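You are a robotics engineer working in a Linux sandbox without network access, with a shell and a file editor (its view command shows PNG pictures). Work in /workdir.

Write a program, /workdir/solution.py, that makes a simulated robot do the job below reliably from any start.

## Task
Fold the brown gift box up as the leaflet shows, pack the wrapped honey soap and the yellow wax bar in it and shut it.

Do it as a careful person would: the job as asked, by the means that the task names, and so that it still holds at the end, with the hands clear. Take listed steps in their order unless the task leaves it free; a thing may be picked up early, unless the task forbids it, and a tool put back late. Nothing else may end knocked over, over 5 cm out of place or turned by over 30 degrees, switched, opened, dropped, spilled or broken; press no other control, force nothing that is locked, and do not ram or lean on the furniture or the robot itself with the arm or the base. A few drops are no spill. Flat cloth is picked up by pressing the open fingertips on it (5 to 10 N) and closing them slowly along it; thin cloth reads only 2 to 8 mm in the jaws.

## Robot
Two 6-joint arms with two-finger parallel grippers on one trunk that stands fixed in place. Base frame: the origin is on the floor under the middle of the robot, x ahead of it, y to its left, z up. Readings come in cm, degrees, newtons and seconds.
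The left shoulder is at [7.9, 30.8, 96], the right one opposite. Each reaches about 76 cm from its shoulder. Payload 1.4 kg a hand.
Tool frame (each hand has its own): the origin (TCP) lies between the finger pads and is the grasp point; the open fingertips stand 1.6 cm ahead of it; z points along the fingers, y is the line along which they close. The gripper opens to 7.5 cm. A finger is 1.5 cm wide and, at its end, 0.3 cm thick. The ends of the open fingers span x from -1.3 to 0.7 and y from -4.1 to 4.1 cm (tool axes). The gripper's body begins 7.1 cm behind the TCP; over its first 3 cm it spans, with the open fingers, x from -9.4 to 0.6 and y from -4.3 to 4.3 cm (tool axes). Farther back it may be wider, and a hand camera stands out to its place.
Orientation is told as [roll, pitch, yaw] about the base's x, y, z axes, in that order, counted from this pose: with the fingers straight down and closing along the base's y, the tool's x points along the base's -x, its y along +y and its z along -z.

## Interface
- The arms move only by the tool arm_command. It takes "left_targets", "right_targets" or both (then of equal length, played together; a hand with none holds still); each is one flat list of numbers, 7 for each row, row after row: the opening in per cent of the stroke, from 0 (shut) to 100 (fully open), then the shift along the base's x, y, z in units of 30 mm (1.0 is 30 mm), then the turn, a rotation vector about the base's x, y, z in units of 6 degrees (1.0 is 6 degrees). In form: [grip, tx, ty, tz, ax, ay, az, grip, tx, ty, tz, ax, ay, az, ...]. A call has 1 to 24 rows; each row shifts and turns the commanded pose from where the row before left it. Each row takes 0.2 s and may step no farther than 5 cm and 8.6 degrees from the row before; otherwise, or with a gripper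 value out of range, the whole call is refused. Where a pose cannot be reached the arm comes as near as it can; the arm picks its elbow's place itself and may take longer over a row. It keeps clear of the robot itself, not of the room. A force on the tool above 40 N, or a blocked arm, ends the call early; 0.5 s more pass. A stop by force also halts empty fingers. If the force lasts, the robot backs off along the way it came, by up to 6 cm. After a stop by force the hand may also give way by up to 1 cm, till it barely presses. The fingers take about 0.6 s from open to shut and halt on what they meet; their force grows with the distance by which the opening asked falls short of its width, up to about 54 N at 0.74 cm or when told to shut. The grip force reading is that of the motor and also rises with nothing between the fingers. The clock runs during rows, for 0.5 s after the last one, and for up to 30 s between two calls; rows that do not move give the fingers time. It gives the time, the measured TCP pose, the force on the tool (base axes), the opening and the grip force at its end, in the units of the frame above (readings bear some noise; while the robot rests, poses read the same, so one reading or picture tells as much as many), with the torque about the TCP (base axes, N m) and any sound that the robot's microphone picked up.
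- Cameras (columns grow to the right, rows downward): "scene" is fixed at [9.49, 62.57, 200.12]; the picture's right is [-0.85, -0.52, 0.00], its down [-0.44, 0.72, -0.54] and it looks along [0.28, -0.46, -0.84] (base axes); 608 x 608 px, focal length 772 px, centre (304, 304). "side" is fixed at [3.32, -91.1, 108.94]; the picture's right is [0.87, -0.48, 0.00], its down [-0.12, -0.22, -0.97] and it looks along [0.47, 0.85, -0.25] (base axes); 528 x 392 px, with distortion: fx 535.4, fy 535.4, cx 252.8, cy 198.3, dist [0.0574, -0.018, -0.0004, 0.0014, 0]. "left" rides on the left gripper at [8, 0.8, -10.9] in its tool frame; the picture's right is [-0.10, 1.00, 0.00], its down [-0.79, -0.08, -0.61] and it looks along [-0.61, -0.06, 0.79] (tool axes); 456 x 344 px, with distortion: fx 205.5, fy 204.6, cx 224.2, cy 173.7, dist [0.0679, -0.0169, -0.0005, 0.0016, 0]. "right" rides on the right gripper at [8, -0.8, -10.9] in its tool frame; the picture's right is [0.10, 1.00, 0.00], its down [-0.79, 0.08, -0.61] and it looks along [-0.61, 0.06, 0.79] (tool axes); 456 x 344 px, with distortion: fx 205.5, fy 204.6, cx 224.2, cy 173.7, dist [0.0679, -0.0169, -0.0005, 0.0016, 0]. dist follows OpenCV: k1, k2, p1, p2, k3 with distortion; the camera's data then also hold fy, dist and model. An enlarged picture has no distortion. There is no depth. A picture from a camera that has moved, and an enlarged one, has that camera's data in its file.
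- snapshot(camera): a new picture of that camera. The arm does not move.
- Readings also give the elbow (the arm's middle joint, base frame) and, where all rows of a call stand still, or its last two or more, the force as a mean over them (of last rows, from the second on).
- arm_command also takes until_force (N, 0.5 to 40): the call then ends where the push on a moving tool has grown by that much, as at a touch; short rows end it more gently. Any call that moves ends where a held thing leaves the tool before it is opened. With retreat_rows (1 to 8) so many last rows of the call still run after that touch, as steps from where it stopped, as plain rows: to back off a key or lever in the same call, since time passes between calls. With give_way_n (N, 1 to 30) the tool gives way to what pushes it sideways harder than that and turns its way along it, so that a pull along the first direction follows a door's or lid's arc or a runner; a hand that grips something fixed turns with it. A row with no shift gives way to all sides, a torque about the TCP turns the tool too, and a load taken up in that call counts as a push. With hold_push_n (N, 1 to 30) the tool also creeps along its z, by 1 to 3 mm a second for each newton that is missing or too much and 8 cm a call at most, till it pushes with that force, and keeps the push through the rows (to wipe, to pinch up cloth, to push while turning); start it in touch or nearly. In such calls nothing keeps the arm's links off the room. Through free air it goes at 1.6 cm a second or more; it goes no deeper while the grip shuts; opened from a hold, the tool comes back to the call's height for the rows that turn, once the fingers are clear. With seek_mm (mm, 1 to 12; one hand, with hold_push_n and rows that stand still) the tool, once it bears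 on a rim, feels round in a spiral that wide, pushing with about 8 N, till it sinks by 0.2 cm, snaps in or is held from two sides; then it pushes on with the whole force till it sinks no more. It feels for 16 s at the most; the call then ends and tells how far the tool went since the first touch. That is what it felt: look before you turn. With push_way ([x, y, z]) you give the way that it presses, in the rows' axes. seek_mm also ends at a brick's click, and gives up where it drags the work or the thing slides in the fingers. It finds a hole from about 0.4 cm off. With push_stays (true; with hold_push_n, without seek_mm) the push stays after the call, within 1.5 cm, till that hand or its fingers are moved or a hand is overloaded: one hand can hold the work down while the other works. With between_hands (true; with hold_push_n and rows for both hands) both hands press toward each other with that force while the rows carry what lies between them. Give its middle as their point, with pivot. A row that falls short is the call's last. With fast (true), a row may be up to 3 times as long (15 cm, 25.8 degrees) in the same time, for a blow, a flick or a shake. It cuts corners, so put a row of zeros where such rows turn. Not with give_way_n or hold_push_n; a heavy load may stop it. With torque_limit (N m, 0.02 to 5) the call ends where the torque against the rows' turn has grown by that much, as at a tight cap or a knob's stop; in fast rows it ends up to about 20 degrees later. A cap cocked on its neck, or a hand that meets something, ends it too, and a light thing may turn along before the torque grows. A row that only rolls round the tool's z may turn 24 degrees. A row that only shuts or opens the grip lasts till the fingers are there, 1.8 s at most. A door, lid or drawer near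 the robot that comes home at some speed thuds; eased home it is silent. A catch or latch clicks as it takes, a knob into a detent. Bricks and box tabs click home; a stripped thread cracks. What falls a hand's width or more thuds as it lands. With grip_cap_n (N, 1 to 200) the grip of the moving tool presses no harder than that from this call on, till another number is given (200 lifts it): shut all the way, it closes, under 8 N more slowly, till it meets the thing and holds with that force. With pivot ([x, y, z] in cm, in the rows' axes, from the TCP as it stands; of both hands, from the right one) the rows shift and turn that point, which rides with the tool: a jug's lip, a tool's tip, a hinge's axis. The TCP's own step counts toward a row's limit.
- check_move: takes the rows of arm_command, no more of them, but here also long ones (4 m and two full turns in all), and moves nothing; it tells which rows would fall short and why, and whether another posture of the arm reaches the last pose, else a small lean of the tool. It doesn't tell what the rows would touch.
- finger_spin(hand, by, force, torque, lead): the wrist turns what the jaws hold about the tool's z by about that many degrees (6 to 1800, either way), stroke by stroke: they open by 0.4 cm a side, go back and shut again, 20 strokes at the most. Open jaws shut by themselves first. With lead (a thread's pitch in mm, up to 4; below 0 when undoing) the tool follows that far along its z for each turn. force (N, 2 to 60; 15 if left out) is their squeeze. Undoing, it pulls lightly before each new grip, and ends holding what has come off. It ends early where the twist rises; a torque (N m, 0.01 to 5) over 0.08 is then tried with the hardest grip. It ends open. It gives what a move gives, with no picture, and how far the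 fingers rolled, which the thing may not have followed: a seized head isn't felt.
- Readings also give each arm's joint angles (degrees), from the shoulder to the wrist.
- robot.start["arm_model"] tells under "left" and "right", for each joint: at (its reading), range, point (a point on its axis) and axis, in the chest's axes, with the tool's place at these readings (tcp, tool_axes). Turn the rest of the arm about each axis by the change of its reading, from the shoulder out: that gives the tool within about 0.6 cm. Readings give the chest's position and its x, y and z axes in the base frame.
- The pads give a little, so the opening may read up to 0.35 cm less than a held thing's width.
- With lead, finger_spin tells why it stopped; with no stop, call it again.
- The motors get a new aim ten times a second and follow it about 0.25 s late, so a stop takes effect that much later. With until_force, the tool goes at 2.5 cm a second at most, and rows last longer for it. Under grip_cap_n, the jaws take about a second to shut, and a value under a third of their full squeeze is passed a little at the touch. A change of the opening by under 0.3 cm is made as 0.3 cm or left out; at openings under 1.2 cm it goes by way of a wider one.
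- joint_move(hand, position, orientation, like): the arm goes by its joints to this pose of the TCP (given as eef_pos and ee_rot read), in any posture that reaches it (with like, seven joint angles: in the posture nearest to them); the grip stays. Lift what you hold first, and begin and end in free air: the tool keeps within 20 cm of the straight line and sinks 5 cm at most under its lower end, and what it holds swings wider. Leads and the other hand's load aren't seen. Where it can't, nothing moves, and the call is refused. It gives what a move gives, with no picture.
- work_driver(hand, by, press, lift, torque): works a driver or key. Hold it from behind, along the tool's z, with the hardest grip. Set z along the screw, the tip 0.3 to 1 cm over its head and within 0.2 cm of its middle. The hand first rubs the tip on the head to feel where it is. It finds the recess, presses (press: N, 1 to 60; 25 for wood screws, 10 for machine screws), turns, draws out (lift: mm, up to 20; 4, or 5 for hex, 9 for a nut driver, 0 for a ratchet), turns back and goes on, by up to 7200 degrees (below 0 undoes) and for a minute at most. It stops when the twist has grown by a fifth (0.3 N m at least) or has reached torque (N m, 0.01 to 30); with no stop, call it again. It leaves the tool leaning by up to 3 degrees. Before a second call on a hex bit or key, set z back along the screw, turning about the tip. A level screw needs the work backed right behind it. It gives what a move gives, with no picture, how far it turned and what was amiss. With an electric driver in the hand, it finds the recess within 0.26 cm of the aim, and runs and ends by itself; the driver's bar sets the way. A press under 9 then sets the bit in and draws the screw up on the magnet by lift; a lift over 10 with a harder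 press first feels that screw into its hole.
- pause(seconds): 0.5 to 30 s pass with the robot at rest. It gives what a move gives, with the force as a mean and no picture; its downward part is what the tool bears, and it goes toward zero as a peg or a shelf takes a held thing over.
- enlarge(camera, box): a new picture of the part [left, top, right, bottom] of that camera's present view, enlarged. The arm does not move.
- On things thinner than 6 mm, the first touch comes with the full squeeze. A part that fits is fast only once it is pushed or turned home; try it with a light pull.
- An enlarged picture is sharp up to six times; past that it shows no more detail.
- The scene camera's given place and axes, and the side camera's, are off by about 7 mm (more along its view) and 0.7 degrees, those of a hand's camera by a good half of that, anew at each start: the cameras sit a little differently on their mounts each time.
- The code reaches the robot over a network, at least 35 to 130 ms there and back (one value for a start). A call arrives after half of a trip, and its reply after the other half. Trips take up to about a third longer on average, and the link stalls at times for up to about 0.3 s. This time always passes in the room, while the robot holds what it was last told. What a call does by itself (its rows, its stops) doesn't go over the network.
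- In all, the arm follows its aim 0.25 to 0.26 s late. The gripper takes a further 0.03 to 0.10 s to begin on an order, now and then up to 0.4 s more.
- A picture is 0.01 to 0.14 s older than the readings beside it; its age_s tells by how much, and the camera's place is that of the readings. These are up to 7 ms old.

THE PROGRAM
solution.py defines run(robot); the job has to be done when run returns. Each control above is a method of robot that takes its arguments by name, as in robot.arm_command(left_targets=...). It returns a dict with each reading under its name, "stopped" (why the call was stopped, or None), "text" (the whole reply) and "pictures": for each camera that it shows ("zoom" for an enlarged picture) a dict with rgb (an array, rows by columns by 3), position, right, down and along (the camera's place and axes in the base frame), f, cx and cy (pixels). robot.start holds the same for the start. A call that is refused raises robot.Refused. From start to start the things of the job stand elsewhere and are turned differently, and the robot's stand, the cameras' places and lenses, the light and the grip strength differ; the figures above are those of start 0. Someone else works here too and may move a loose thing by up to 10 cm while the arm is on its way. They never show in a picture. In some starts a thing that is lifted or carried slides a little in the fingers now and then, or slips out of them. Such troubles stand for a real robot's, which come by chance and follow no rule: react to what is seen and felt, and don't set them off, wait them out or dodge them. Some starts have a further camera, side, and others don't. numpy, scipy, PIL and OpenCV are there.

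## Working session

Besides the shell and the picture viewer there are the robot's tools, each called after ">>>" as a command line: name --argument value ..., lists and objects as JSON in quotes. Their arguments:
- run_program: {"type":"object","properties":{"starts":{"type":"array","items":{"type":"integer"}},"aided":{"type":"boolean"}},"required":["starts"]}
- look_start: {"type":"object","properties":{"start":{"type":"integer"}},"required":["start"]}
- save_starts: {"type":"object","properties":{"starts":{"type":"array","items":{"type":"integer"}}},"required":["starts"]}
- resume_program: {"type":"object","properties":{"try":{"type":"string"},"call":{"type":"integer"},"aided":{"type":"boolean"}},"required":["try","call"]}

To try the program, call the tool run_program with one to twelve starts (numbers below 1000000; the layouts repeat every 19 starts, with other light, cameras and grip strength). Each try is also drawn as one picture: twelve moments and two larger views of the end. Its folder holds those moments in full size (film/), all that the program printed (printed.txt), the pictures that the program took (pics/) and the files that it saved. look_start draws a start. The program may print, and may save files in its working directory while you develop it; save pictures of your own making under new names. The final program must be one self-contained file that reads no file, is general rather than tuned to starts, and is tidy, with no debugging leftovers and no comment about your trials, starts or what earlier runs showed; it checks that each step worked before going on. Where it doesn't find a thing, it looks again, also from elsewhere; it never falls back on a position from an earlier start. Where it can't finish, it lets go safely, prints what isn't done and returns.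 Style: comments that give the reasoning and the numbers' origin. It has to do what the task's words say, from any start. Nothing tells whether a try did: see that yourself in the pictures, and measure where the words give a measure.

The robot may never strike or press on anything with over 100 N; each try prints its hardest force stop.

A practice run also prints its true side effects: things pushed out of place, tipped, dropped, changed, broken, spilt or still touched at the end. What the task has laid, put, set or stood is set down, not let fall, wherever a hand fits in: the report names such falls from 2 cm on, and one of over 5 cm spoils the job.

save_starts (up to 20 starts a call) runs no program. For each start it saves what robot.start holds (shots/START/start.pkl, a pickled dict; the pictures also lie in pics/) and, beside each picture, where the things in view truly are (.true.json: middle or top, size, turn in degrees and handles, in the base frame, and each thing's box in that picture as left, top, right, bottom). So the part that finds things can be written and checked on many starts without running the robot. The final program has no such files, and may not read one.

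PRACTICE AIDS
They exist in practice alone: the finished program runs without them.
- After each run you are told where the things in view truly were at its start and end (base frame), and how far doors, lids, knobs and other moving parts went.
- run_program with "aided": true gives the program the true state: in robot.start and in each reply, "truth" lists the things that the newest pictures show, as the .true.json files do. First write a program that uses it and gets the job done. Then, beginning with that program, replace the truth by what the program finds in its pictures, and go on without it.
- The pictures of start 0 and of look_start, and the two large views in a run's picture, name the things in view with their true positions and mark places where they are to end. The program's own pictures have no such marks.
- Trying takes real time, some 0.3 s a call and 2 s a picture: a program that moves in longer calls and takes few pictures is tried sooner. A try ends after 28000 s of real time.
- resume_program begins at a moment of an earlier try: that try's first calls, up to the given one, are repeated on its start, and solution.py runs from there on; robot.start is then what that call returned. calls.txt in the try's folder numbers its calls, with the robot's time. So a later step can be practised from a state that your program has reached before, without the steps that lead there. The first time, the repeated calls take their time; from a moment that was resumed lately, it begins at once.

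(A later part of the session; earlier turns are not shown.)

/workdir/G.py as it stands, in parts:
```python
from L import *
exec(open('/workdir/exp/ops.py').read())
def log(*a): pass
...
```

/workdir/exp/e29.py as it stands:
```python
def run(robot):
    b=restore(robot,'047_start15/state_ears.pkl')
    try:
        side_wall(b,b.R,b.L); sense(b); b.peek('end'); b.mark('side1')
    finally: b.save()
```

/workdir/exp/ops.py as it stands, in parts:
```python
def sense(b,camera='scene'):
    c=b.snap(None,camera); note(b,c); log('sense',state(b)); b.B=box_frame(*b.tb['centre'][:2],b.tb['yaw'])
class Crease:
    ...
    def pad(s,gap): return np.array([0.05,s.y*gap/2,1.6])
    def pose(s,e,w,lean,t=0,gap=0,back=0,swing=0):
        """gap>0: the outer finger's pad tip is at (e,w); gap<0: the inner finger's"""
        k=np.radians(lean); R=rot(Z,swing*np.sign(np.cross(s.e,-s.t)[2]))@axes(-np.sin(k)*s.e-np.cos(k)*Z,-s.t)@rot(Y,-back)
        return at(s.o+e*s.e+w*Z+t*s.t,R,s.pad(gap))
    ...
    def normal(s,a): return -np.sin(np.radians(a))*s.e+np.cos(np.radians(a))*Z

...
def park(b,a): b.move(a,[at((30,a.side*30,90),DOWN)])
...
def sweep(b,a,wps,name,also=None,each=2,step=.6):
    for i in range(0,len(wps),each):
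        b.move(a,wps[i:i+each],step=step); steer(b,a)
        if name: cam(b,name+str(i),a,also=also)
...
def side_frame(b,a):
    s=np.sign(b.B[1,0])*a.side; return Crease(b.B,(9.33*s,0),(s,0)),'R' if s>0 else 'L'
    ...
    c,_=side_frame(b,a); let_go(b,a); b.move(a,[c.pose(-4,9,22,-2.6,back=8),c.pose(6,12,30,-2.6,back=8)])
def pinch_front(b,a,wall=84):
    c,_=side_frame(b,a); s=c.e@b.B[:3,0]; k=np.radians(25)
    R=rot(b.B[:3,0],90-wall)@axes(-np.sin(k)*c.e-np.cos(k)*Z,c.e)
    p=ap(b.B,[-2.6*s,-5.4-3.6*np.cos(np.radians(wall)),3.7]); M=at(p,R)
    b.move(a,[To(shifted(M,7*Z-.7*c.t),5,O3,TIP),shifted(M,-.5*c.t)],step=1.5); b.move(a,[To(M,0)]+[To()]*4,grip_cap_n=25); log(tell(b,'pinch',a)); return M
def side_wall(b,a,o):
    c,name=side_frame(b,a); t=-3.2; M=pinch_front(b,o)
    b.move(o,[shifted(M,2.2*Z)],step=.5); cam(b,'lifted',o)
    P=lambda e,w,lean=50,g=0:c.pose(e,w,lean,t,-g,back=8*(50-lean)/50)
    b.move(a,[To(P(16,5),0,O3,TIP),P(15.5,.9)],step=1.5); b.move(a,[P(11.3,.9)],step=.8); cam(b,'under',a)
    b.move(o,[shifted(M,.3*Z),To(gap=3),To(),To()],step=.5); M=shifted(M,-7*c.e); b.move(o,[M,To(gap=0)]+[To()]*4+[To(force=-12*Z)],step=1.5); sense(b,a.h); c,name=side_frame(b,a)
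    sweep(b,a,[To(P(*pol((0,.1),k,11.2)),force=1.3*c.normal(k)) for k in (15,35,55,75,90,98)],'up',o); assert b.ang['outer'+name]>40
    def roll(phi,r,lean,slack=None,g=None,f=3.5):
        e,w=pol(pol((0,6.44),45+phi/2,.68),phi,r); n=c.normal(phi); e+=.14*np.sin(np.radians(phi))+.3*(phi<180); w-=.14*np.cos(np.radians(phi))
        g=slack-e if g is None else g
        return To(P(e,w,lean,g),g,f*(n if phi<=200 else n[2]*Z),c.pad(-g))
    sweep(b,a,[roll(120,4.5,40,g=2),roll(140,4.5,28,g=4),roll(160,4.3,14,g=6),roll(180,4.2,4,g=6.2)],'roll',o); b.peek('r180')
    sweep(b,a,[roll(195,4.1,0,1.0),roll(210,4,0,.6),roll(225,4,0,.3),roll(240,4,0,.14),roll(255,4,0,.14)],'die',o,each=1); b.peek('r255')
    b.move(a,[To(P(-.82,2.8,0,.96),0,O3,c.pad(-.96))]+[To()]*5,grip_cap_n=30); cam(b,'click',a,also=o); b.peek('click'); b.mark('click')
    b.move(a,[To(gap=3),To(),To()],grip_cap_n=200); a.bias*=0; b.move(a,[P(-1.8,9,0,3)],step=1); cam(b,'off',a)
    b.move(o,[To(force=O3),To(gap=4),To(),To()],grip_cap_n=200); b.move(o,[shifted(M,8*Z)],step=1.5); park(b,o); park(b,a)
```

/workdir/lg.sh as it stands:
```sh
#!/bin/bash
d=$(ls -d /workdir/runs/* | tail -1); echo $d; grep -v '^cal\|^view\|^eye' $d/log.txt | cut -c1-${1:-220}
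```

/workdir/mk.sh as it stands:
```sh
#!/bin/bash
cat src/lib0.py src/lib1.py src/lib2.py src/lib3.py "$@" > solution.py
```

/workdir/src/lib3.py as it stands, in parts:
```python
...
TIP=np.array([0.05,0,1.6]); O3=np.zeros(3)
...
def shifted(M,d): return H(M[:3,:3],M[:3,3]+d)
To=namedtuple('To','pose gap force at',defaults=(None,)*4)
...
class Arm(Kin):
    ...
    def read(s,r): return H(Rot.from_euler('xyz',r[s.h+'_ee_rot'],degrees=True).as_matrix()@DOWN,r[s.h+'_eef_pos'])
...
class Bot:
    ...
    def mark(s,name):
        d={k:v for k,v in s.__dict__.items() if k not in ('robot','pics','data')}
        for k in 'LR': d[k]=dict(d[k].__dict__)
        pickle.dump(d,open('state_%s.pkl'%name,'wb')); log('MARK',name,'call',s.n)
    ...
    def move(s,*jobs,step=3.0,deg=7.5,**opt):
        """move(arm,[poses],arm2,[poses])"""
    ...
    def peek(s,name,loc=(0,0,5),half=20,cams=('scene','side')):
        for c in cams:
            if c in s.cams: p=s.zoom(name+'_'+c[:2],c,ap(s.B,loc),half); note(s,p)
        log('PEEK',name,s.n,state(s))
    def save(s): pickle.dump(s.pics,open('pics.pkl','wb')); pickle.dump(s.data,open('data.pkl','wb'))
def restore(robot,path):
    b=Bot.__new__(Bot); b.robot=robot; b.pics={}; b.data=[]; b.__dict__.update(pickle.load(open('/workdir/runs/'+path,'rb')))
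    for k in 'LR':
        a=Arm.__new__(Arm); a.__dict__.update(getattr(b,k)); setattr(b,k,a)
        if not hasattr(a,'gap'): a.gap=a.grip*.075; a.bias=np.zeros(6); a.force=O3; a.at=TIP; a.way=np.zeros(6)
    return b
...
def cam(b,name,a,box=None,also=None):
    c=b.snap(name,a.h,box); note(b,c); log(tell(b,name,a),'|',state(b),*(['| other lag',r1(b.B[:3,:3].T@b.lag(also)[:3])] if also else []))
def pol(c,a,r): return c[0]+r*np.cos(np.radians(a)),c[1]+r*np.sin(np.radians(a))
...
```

View /workdir/pics/sheet.png

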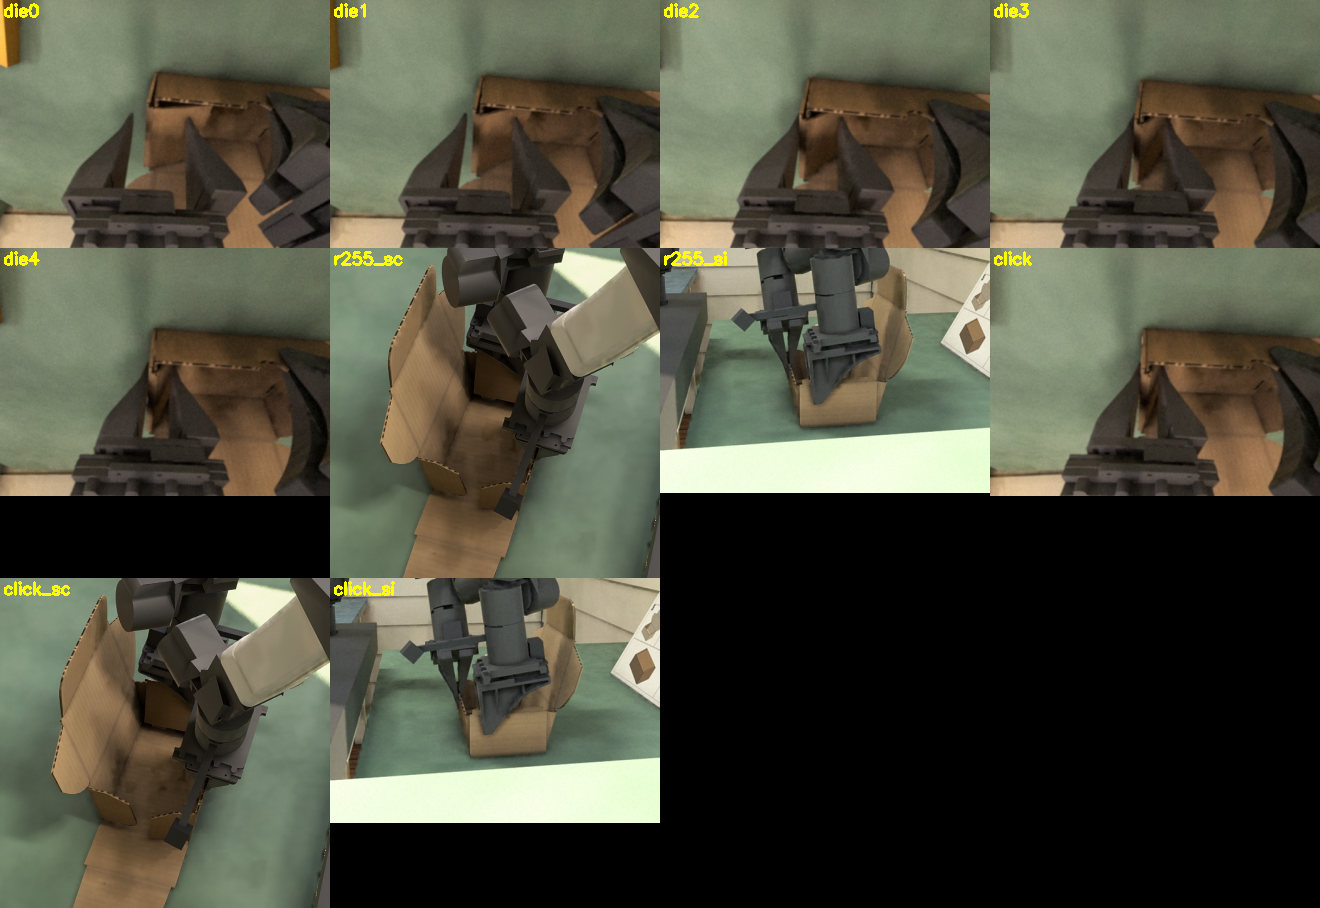

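```bash
cd /workdir && python3 - <<'E'
s=open('exp/ops.py').read()
s=s.replace("def pinch_front(b,a,wall=84)","def right_back(b,a):\n    c,_=side_frame(b,a); P=lambda e,k:c.pose(e,12.5*np.sin(np.radians(k)),62,5.4+12.5*np.cos(np.radians(k))+.8,swing=10)\n    b.move(a,[To(P(8,75),0,O3,TIP),P(7,58),P(2.8,58)],step=2); b.move(a,[P(2.8,k) for k in (70,80,93)],step=.7); cam(b,'righted',a); b.move(a,[P(2.8,75),P(8,75)],step=1); cam(b,'rset',a)\ndef pinch_front(b,a,wall=87)")
s=s.replace("t=-3.2; M=pinch_front(b,o)\n","t=-3.2; M=pinch_front(b,o); right_back(b,a)\n")
open('exp/ops.py','w').write(s)
E
./mk.sh exp/ops.py exp/e29.py
```

```text
(no output)
```

>>> resume_program --try "047_start15" --call 215 --aided true

```text
start 15: the program ran to its end; ended at 510 s after 54 calls; force stops 0; side effects: none; picture: runs/051_start15/film.png
truly, at the start (base frame, cm): brown gift box middle [33.4, -0.6, 74.1], turned -14.0 degrees; wrapped honey soap middle [45.7, 46.3, 75.0], turned 114.0 degrees; brown gift box inside top [33.5, -0.2, 74.3], turned -14.0 degrees; yellow wax bar middle [31.9, -22.1, 74.8], turned -24.0 degrees; brown gift box front wall middle [31.4, -8.9, 74.1], turned to 0.0 degrees (shut 90.0, open 0.0); brown gift box right front ear middle [42.5, -11.4, 74.1], turned to -0.0 degrees (shut 90.0, open 0.0); brown gift box left front ear middle [20.3, -6.1, 74.1], turned to -0.0 degrees (shut 90.0, open 0.0); brown gift box tuck flap middle [39.2, 23.7, 74.1], turned to -0.0 degrees (shut 90.0, open 0.0); brown gift box left lid wing middle [27.1, 18.3, 74.1], turned to 0.0 degrees (shut 90.0, open 0.0); brown gift box lid middle [37.3, 15.9, 74.1], turned to -0.0 degrees (shut 90.0, open 0.0); brown gift box right outer wall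 middle [45.5, -3.5, 74.1], turned to -0.0 degrees (shut 90.0, open 0.0); brown gift box left outer wall middle [21.2, 2.3, 74.1], turned to -0.0 degrees (shut 90.0, open 0.0); brown gift box back wall middle [35.4, 7.7, 74.1], turned to -0.0 degrees (shut 90.0, open 0.0); brown gift box left back ear middle [24.3, 10.2, 74.1], turned to 0.0 degrees (shut 90.0, open 0.0); brown gift box right wall top middle [48.9, -4.3, 74.1], turned to 0.0 degrees (shut 90.0, open 0.0); brown gift box right lid wing middle [47.6, 13.4, 74.1], turned to 0.0 degrees (shut 90.0, open 0.0)
truly, at the end (base frame, cm): brown gift box middle [37.4, 1.9, 74.1], turned -90.0 degrees; wrapped honey soap middle [45.7, 46.3, 75.0], turned 114.0 degrees; brown gift box inside top [37.8, 1.9, 74.3], turned -90.0 degrees; yellow wax bar middle [28.3, -22.5, 74.8], turned -31.0 degrees; brown gift box left inner wall middle [37.5, 21.3, 74.2], turned to -0.0 degrees (shut 90.0, open 0.0); brown gift box right wall top middle [37.4, -11.4, 79.4], turned to 37.6 degrees (shut 90.0, open 0.0); brown gift box left front ear middle [33.9, 11.6, 77.4], turned to 74.8 degrees (shut 90.0, open 0.0); brown gift box left lid wing middle [45.1, 12.4, 85.5], turned to 0.3 degrees (shut 90.0, open 0.0); brown gift box left outer wall middle [37.5, 14.4, 74.2], turned to 0.1 degrees (shut 90.0, open 0.0); brown gift box right inner wall middle [37.4, -8.6, 81.0], turned to 66.7 degrees (shut 90.0, open 0.0); brown gift box left back ear middle [41.1, 11.2, 77.6], turned to 83.0 degrees (shut 90.0, open 0.0); brown gift box right outer wall middle [37.4, -9.4, 76.6], turned to 50.5 degrees (shut 90.0, open 0.0); brown gift box right lid wing middle [45.0, -8.6, 85.5], turned to 1.4 degrees (shut 90.0, open 0.0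); brown gift box right front ear middle [34.0, -7.3, 77.5], turned to 83.8 degrees (shut 90.0, open 0.0); brown gift box right back ear middle [41.0, -7.3, 77.6], turned to 84.7 degrees (shut 90.0, open 0.0); brown gift box front wall middle [31.6, 1.9, 77.2], turned to 82.2 degrees (shut 90.0, open 0.0)
truly, parts that move: brown gift box front wall turns from 90 (shut) to 0 (open) degrees: 0 at the start, 0 to 86.9 on the way, 82.2 at the end; brown gift box right front ear turns from 90 (shut) to 0 (open) degrees: -0 at the start, -0 to 90 on the way, 83.8 at the end; brown gift box left front ear turns from 90 (shut) to 0 (open) degrees: -0 at the start, -0 to 74.9 on the way, 74.8 at the end; brown gift box tuck flap turns from 90 (shut) to 0 (open) degrees: -0 at the start, -0 to 16.6 on the way, 16.1 at the end; brown gift box left lid wing turns from 90 (shut) to 0 (open) degrees: 0 at the start, 0 to 0.3 on the way, 0.3 at the end; brown gift box lid turns from 90 (shut) to 0 (open) degrees: -0 at the start, -1.1 to 0.4 on the way, -1 at the end; brown gift box right outer wall turns from 90 (shut) to 0 (open) degrees: -0 at the start, -0 to 90.4 on the way, 50.5 at the end; brown gift box left outer wall turns from 90 (shut) to 0 (open) degrees: -0 at the start, -0 to 0.2 on the way, 0.1 at the end
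```

```bash
cd /workdir && ./lg.sh 190
```

```text
/workdir/runs/051_start15
pinch l217 tip 2.4 -5.7 3.4 lag 0.2 0.1 0.3 (1) F 3 4 -1 w 1.82
righted r220 tip 12.1 5.4 12.4 lag 0.0 0.1 0.1 (0) F 2 2 -1 w 0.00 | back=92 front=87 wingR=2 | box 0.2 0.0 -1.0
rset r222 tip 17.2 9.2 12.1 lag 0.1 0.2 -0.1 (1) F -2 -2 -0 w 0.00 | back=83 wingR=2 | box 0.2 0.0 -1.0
lifted l224 tip 2.3 -5.6 5.4 lag 0.3 -0.0 0.5 (1) F -3 -3 -0 w 0.26 | back=80 front=77 | box 0.1 -0.1 -1.0 tilt 10
under r227 tip 21.1 -3.0 0.6 lag -0.5 -0.2 0.3 (1) F 4 1 -1 w 0.00 | front=80 outerR=3 | box -1.2 -0.2 0.0 tilt 8
sense back=77 front=87 innerR=2 topR=2 | box -1.5 -0.1 0.0
up0 r232 tip 18.5 -3.2 6.4 lag 0.0 -0.0 0.1 (0) F 2 3 -1 w 0.00 | innerR=10 outerR=27 topR=11 | box -0.1 0.0 0.0 | other lag 0.1 0.1 0.6
up2 r234 tip 12.1 -3.5 11.2 lag 0.1 0.3 -0.2 (1) F 1 2 -0 w 0.00 | fearR=87 innerR=7 outerR=69 topR=8 | box -0.1 0.0 0.0 | other lag 0.1 0.2 0.6
up4 r236 tip 7.6 -3.3 11.4 lag 0.2 0.1 -0.2 (1) F 1 -0 1 w 0.00 | bearR=90 fearR=90 innerR=8 outerR=90 topR=10 | box -0.1 0.0 0.0 | other lag 0.1 0.2 0.6
roll0 r238 tip 5.8 -3.3 10.2 lag 0.2 0.1 -0.2 (2) F 3 -3 2 w 4.03 | innerR=14 topR=31 | box -0.1 0.0 0.0 | other lag 0.1 0.2 0.6
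roll2 r240 tip 4.9 -3.3 6.7 lag -0.3 0.1 0.4 (1) F 1 -1 2 w 6.34 | bearR=89 fearR=89 innerR=25 outerR=87 topR=72 | box -0.1 0.0 0.0 | other lag 0.1 0.2 0.6
PEEK r180 242  | box -0.1 0.0 0.0
die0 r244 tip 5.3 -3.3 6.0 lag -0.5 0.1 -0.1 (1) F 0 0 3 w 5.54 | bearR=88 innerR=38 outerR=85 topR=71 | box -0.1 0.0 0.0 | other lag 0.1 0.2 0.6
die1 r246 tip 5.2 -3.3 4.7 lag -0.0 0.1 0.2 (2) F 1 -3 2 w 4.72 | bearR=90 innerR=58 outerR=88 topR=69 | box -0.1 0.0 0.0 | other lag 0.1 0.2 0.6
die2 r248 tip 5.5 -3.1 4.0 lag 0.3 -0.1 -0.1 (1) F -3 4 3 w 3.86 | bearR=89 innerR=69 topR=67 | box -0.1 0.0 0.0 | other lag 0.1 0.2 0.6
die3 r250 tip 6.3 -3.1 3.5 lag 0.3 -0.1 -0.3 (1) F -1 1 4 w 2.94 | bearR=92 innerR=86 outerR=90 topR=64 | box -0.1 0.0 0.0 | other lag 0.1 0.2 0.6
  >> 251 stopped in row 2 (right hand): the held thing left the tool; the commanded pose is now the measured one
die4 r253 tip 7.3 -3.0 2.8 lag 0.2 -0.2 -0.1 (1) F -1 -1 4 w 2.11 | bearR=89 innerR=108 topR=56 | box -0.1 0.0 0.0 | other lag 0.2 0.2 0.6
PEEK r255 255  | box -0.1 0.0 0.0
click r257 tip 8.3 -2.9 2.7 lag 0.3 -0.3 0.1 (1) F -3 2 2 w 0.82 | innerR=121 outerR=90 topR=58 | box -0.1 0.0 0.0 | other lag 0.2 0.2 0.6
PEEK click 259  | box -0.1 0.0 0.0
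MARK click call 259
off r262 tip 8.5 -3.2 8.8 lag 0.0 0.0 0.2 (0) F 0 -1 -4 w 3.04 | bearR=85 fearR=84 innerR=67 outerR=51 topR=38 | box -0.1 0.0 0.0
sense front=82 | box -0.1 -0.1 0.0
PEEK end 269  | box 0.0 0.0 0.0
MARK side1 call 269
```

```bash
cd /workdir && python3 - <<'E'
s=open('exp/ops.py').read()
s=s[:s.index("def side_wall(")]
s+='''def raise_side(b,a,o):
    c,name=side_frame(b,a); t=-3.2; M=pinch_front(b,o)
    b.move(o,[shifted(M,1.8*Z)],step=.5)
    P=lambda e,w:c.pose(e,w,50,t)
    b.move(a,[To(P(16,5),0,O3,TIP),P(15.5,.9)],step=1.5); b.move(a,[P(11.3,.9)],step=.8); cam(b,'under',a)
    b.move(o,[shifted(M,.3*Z),To(gap=3),To(),To()],step=.5); M=shifted(M,-7*c.e); b.move(o,[M,To(gap=0)]+[To()]*4+[To(force=-12*Z)],step=1.5); sense(b,a.h); c,name=side_frame(b,a)
    sweep(b,a,[To(P(*pol((0,.1),k,11.2)),force=1.3*c.normal(k)) for k in (15,35,55,75,90)],None); a.bias*=0
    b.move(a,[To(P(*pol((0,.1),k,11.2)),force=O3) for k in (70,50,35)]+[P(15,6),P(15,13)],step=1.5); cam(b,'raised',a)
def roll_side(b,a,o):
    c,name=side_frame(b,a); t=-3.2
    P=lambda e,w,lean=50,g=0:c.pose(e,w,lean,t,-g,back=8*(50-lean)/50)
    b.move(a,[To(P(16,12),0,O3,TIP),P(15,5,58),P(*pol((0,0),32,10.5),58)],step=2)
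    sweep(b,a,[To(P(*pol((0,.1),k,11)),force=1.1*c.normal(k)) for k in (55,75,90,98)],'up',o)
    def roll(phi,r,lean,slack=None,g=None,f=3.5):
        e,w=pol(pol((0,6.44),min(phi-20,160),.68),phi,r); n=c.normal(phi); e+=.14*np.sin(np.radians(phi))+.3*(phi<180); w-=.14*np.cos(np.radians(phi))
        g=slack-e if g is None else g
        return To(P(e,w,lean,g),g,f*(n if phi<=200 else n[2]*Z),c.pad(-g))
    sweep(b,a,[roll(120,4.5,40,g=2),roll(140,4.5,28,g=4),roll(160,4.3,14,g=6),roll(180,4.2,4,g=6.2)],'roll',o)
    sweep(b,a,[roll(195,4.1,0,1.0),roll(210,4,0,.6),roll(225,3.8,0,.3),roll(240,3.6,0,.14),roll(255,3.4,0,.14)],'die',o,each=1)
    b.move(a,[To(P(-.82,3.3,0,.96),0,O3,c.pad(-.96))]+[To()]*5,grip_cap_n=9); cam(b,'click',a,also=o); b.mark('click')
    b.move(a,[To(P(-.82,2.8,0,.96),force=-18*Z)],step=.3); cam(b,'down',a)
    b.move(a,[To(force=O3)]); b.move(a,[To()]*4,grip_cap_n=50); cam(b,'hard',a)
    b.move(a,[To(gap=3),To(),To()],grip_cap_n=200); a.bias*=0; b.move(a,[P(-1.8,9,0,3)],step=1); cam(b,'off',a)
def unpinch(b,o):
    b.move(o,[To(force=O3),To(gap=4),To(),To()],grip_cap_n=200); b.move(o,[shifted(o.goal,8*Z)],step=1.5)
'''
s=s.replace("b.move(a,[To(P(8,75),0,O3,TIP),P(7,58),P(2.8,58)],step=2)","b.move(a,[To(P(14,75),0,O3,TIP),P(9,58),P(2.8,58)],step=2)")
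open('exp/ops.py','w').write(s)
E
cat > exp/e29.py <<'E'
def run(robot):
    b=restore(robot,'047_start15/state_ears.pkl')
    try:
        raise_side(b,b.R,b.L); right_back(b,b.R); sense(b); b.mark('raised'); roll_side(b,b.R,b.L); unpinch(b,b.L); park(b,b.L); park(b,b.R); sense(b); b.peek('end'); b.mark('side1')
    finally: b.save()
E
./mk.sh exp/ops.py exp/e29.py
```

```text
(no output)
```

>>> resume_program --try "047_start15" --call 215 --aided true

```text
start 15: the program ran to its end; ended at 528 s after 56 calls; force stops 0; side effects: none; picture: runs/052_start15/film.png
truly, at the start (base frame, cm): brown gift box middle [33.4, -0.6, 74.1], turned -14.0 degrees; wrapped honey soap middle [45.7, 46.3, 75.0], turned 114.0 degrees; brown gift box inside top [33.5, -0.2, 74.3], turned -14.0 degrees; yellow wax bar middle [31.9, -22.1, 74.8], turned -24.0 degrees; brown gift box front wall middle [31.4, -8.9, 74.1], turned to 0.0 degrees (shut 90.0, open 0.0); brown gift box right front ear middle [42.5, -11.4, 74.1], turned to -0.0 degrees (shut 90.0, open 0.0); brown gift box left front ear middle [20.3, -6.1, 74.1], turned to -0.0 degrees (shut 90.0, open 0.0); brown gift box tuck flap middle [39.2, 23.7, 74.1], turned to -0.0 degrees (shut 90.0, open 0.0); brown gift box left lid wing middle [27.1, 18.3, 74.1], turned to 0.0 degrees (shut 90.0, open 0.0); brown gift box lid middle [37.3, 15.9, 74.1], turned to -0.0 degrees (shut 90.0, open 0.0); brown gift box right outer wall middle [45.5, -3.5, 74.1], turned to -0.0 degrees (shut 90.0, open 0.0); brown gift box left outer wall middle [21.2, 2.3, 74.1], turned to -0.0 degrees (shut 90.0, open 0.0); brown gift box back wall middle [35.4, 7.7, 74.1], turned to -0.0 degrees (shut 90.0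, open 0.0); brown gift box left back ear middle [24.3, 10.2, 74.1], turned to 0.0 degrees (shut 90.0, open 0.0); brown gift box right wall top middle [48.9, -4.3, 74.1], turned to 0.0 degrees (shut 90.0, open 0.0); brown gift box right lid wing middle [47.6, 13.4, 74.1], turned to 0.0 degrees (shut 90.0, open 0.0)
truly, at the end (base frame, cm): brown gift box middle [37.5, 2.1, 74.1], turned -90.0 degrees; wrapped honey soap middle [45.7, 46.3, 75.0], turned 114.0 degrees; yellow wax bar middle [28.2, -22.7, 74.8], turned -35.0 degrees; brown gift box left inner wall middle [37.6, 21.5, 74.2], turned to -0.0 degrees (shut 90.0, open 0.0); brown gift box left wall top middle [37.6, 18.1, 74.2], turned to -0.0 degrees (shut 90.0, open 0.0); brown gift box left front ear middle [34.0, 11.7, 77.4], turned to 74.7 degrees (shut 90.0, open 0.0); brown gift box left lid wing middle [44.7, 12.6, 85.6], turned to 0.3 degrees (shut 90.0, open 0.0); brown gift box right wall top middle [37.4, -11.2, 79.4], turned to 49.5 degrees (shut 90.0, open 0.0); brown gift box left outer wall middle [37.5, 14.6, 74.2], turned to 0.1 degrees (shut 90.0, open 0.0); brown gift box right inner wall middle [37.4, -8.2, 80.9], turned to 57.6 degrees (shut 90.0, open 0.0); brown gift box left back ear middle [41.0, 11.4, 77.5], turned to 82.9 degrees (shut 90.0, open 0.0); brown gift box right lid wing middle [44.6, -8.5, 85.6], turned to 1.4 degrees (shut 90.0, open 0.0); brown gift box right outer wall middle [37.4, -9.2, 76.6], turned to 50.8 degrees (shut 90.0, open 0.0); brown gift box right front ear middle [34.0, -7.1, 77.5], turned to 83.8 degrees (shut 90.0, open 0.0); brown gift box right back ear middle [40.9, -7.1, 77.5], turned to 84.7 degrees (shut 90.0, open 0.0); brown gift box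 front wall middle [31.7, 2.1, 77.2], turned to 82.2 degrees (shut 90.0, open 0.0)
truly, parts that move: brown gift box front wall turns from 90 (shut) to 0 (open) degrees: 0 at the start, 0 to 87.4 on the way, 82.2 at the end; brown gift box right front ear turns from 90 (shut) to 0 (open) degrees: -0 at the start, -0 to 94.8 on the way, 83.8 at the end; brown gift box left front ear turns from 90 (shut) to 0 (open) degrees: -0 at the start, -0 to 74.9 on the way, 74.7 at the end; brown gift box tuck flap turns from 90 (shut) to 0 (open) degrees: -0 at the start, -0 to 14.5 on the way, 14.5 at the end; brown gift box left lid wing turns from 90 (shut) to 0 (open) degrees: 0 at the start, 0 to 0.3 on the way, 0.3 at the end; brown gift box lid turns from 90 (shut) to 0 (open) degrees: -0 at the start, -4.1 to 1.3 on the way, -1.4 at the end; brown gift box right outer wall turns from 90 (shut) to 0 (open) degrees: -0 at the start, -0 to 90.6 on the way, 50.8 at the end; brown gift box left outer wall turns from 90 (shut) to 0 (open) degrees: -0 at the start, -0 to 0.2 on the way, 0.1 at the end
```

```bash
cd /workdir && ./lg.sh 190
```

```text
/workdir/runs/052_start15
pinch l217 tip 2.4 -5.6 3.4 lag 0.2 0.0 0.3 (1) F -2 -1 1 w 0.99
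under r221 tip 21.1 -3.1 0.6 lag -0.5 -0.1 0.3 (1) F 4 2 -1 w 0.00 | front=82 outerR=3 topR=1 | box -1.3 -0.1 1.0 tilt 6
sense front=87 innerR=2 outerR=2 topR=2 | box -1.7 -0.1 0.0
raised r229 tip 24.3 -3.4 12.9 lag 0.0 0.2 0.1 (0) F -1 -0 -2 w 0.00 | outerR=39 | box -0.1 0.0 0.0
righted r232 tip 12.2 5.6 12.5 lag -0.0 -0.0 -0.1 (0) F 1 3 -1 w 0.00 | back=90 lid=1 outerR=37 wingR=4 | box -0.1 0.0 0.0 tilt 1
rset r234 tip 17.3 9.3 12.2 lag 0.1 0.1 -0.1 (1) F -3 -6 1 w 0.00 | back=83 wingR=2 | box -0.1 0.0 0.0
sense  | box -0.1 0.0 0.0
MARK raised call 235
up0 r238 tip 12.1 -3.4 10.8 lag 0.1 0.2 -0.1 (1) F 1 1 -1 w 0.00 | bearR=86 fearR=87 innerR=2 outerR=74 topR=3 | box 0.0 0.0 0.0 | other lag 0.5 0.2 0.6
up2 r240 tip 7.9 -3.3 11.0 lag -0.1 0.1 0.0 (0) F 2 -1 2 w 0.00 | bearR=90 fearR=90 innerR=8 outerR=90 topR=9 | box 0.0 0.0 0.0 | other lag 0.5 0.2 0.6
roll0 r242 tip 5.4 -3.2 10.2 lag 0.6 -0.0 -0.2 (1) F 0 4 2 w 4.03 | innerR=13 topR=35 | box 0.0 0.0 0.0 | other lag 0.5 0.2 0.6
roll2 r244 tip 5.0 -3.2 6.4 lag -0.5 0.0 0.4 (1) F 0 0 2 w 6.34 | bearR=91 fearR=89 outerR=86 topR=86 | box 0.0 0.0 0.0 | other lag 0.5 0.2 0.6
die0 r246 tip 5.1 -3.3 5.8 lag -0.5 0.1 -0.0 (1) F 1 -2 4 w 5.61 | bearR=89 innerR=26 outerR=86 topR=84 | box 0.0 0.0 0.0 | other lag 0.5 0.2 0.6
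die1 r248 tip 4.9 -3.0 5.6 lag 0.2 -0.2 -0.8 (1) F -2 2 4 w 4.75 | bearR=92 innerR=30 outerR=87 topR=82 | box 0.0 0.0 0.0 | other lag 0.5 0.2 0.6
  >> 249 the right forearm leant on something, up to 7 N
die2 r250 tip 5.4 -2.7 5.1 lag 0.5 -0.5 -1.0 (1) F -0 -1 7 w 3.80 | bearR=96 fearR=90 innerR=32 lid=-2 outerR=90 topR=86 | box 0.0 0.0 0.0 | other lag 0.5 0.2 0.7
  >> 251 the right forearm leant on something, up to 8 N
die3 r252 tip 6.5 -2.5 4.6 lag 0.3 -0.7 -1.0 (2) F -0 -1 9 w 2.77 | bearR=95 fearR=95 innerR=53 lid=-4 topR=85 | box 0.0 0.0 0.0 | other lag 0.5 0.2 0.7
  >> 253 the right forearm leant on something, up to 11 N
die4 r254 tip 7.4 -2.3 4.2 lag 0.3 -0.9 -0.8 (4) F 1 -0 10 w 1.85 | bearR=94 innerR=75 | box 0.0 0.0 0.0 | other lag 0.5 0.2 0.7
  >> 255 the right forearm leant on something, up to 9 N
click r256 tip 7.9 -2.4 4.1 lag 0.6 -0.8 -0.8 (5) F -0 -0 15 w 1.58 | bearR=93 fearR=90 innerR=80 lid=-1 | box 0.0 0.0 0.0 | other lag 0.5 0.2 0.7
MARK click call 256
down r258 tip 7.9 -2.9 1.6 lag 0.6 -0.3 1.2 (4) F 2 -1 23 w 2.11 | bearR=89 lid=-2 outerR=89 topR=86 | box 0.0 0.0 0.0
hard r261 tip 8.2 -2.6 1.7 lag 0.4 -0.6 1.1 (4) F -0 2 6 w 0.89 | innerR=109 outerR=90 topR=71 | box 0.0 0.0 0.0
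off r264 tip 8.4 -3.3 8.9 lag 0.1 0.1 0.1 (0) F -1 3 -0 w 2.97 | back=82 bearR=85 fearR=84 innerR=58 outerR=51 topR=50 | box 0.0 0.0 0.0
sense  | box 0.0 0.0 0.0
PEEK end 271  | box 0.0 0.0 0.0
MARK side1 call 271
```

```bash
cd /workdir; ls; wc -l src/*.py exp/ops.py; ls runs | tail -5
```

```text
G.py
L.py
a1.py
a2.py
a3.py
a4.py
a5.py
exp
gm.py
lg.sh
mk.sh
old
outl.py
pics
rect.py
runs
sheet.py
shots
solution.py
src
start0
top.py
   20 src/lib0.py
   73 src/lib1.py
   69 src/lib2.py
  166 src/lib3.py
  162 exp/ops.py
  490 total
048_start15
049_start15
050_start15
051_start15
052_start15
```

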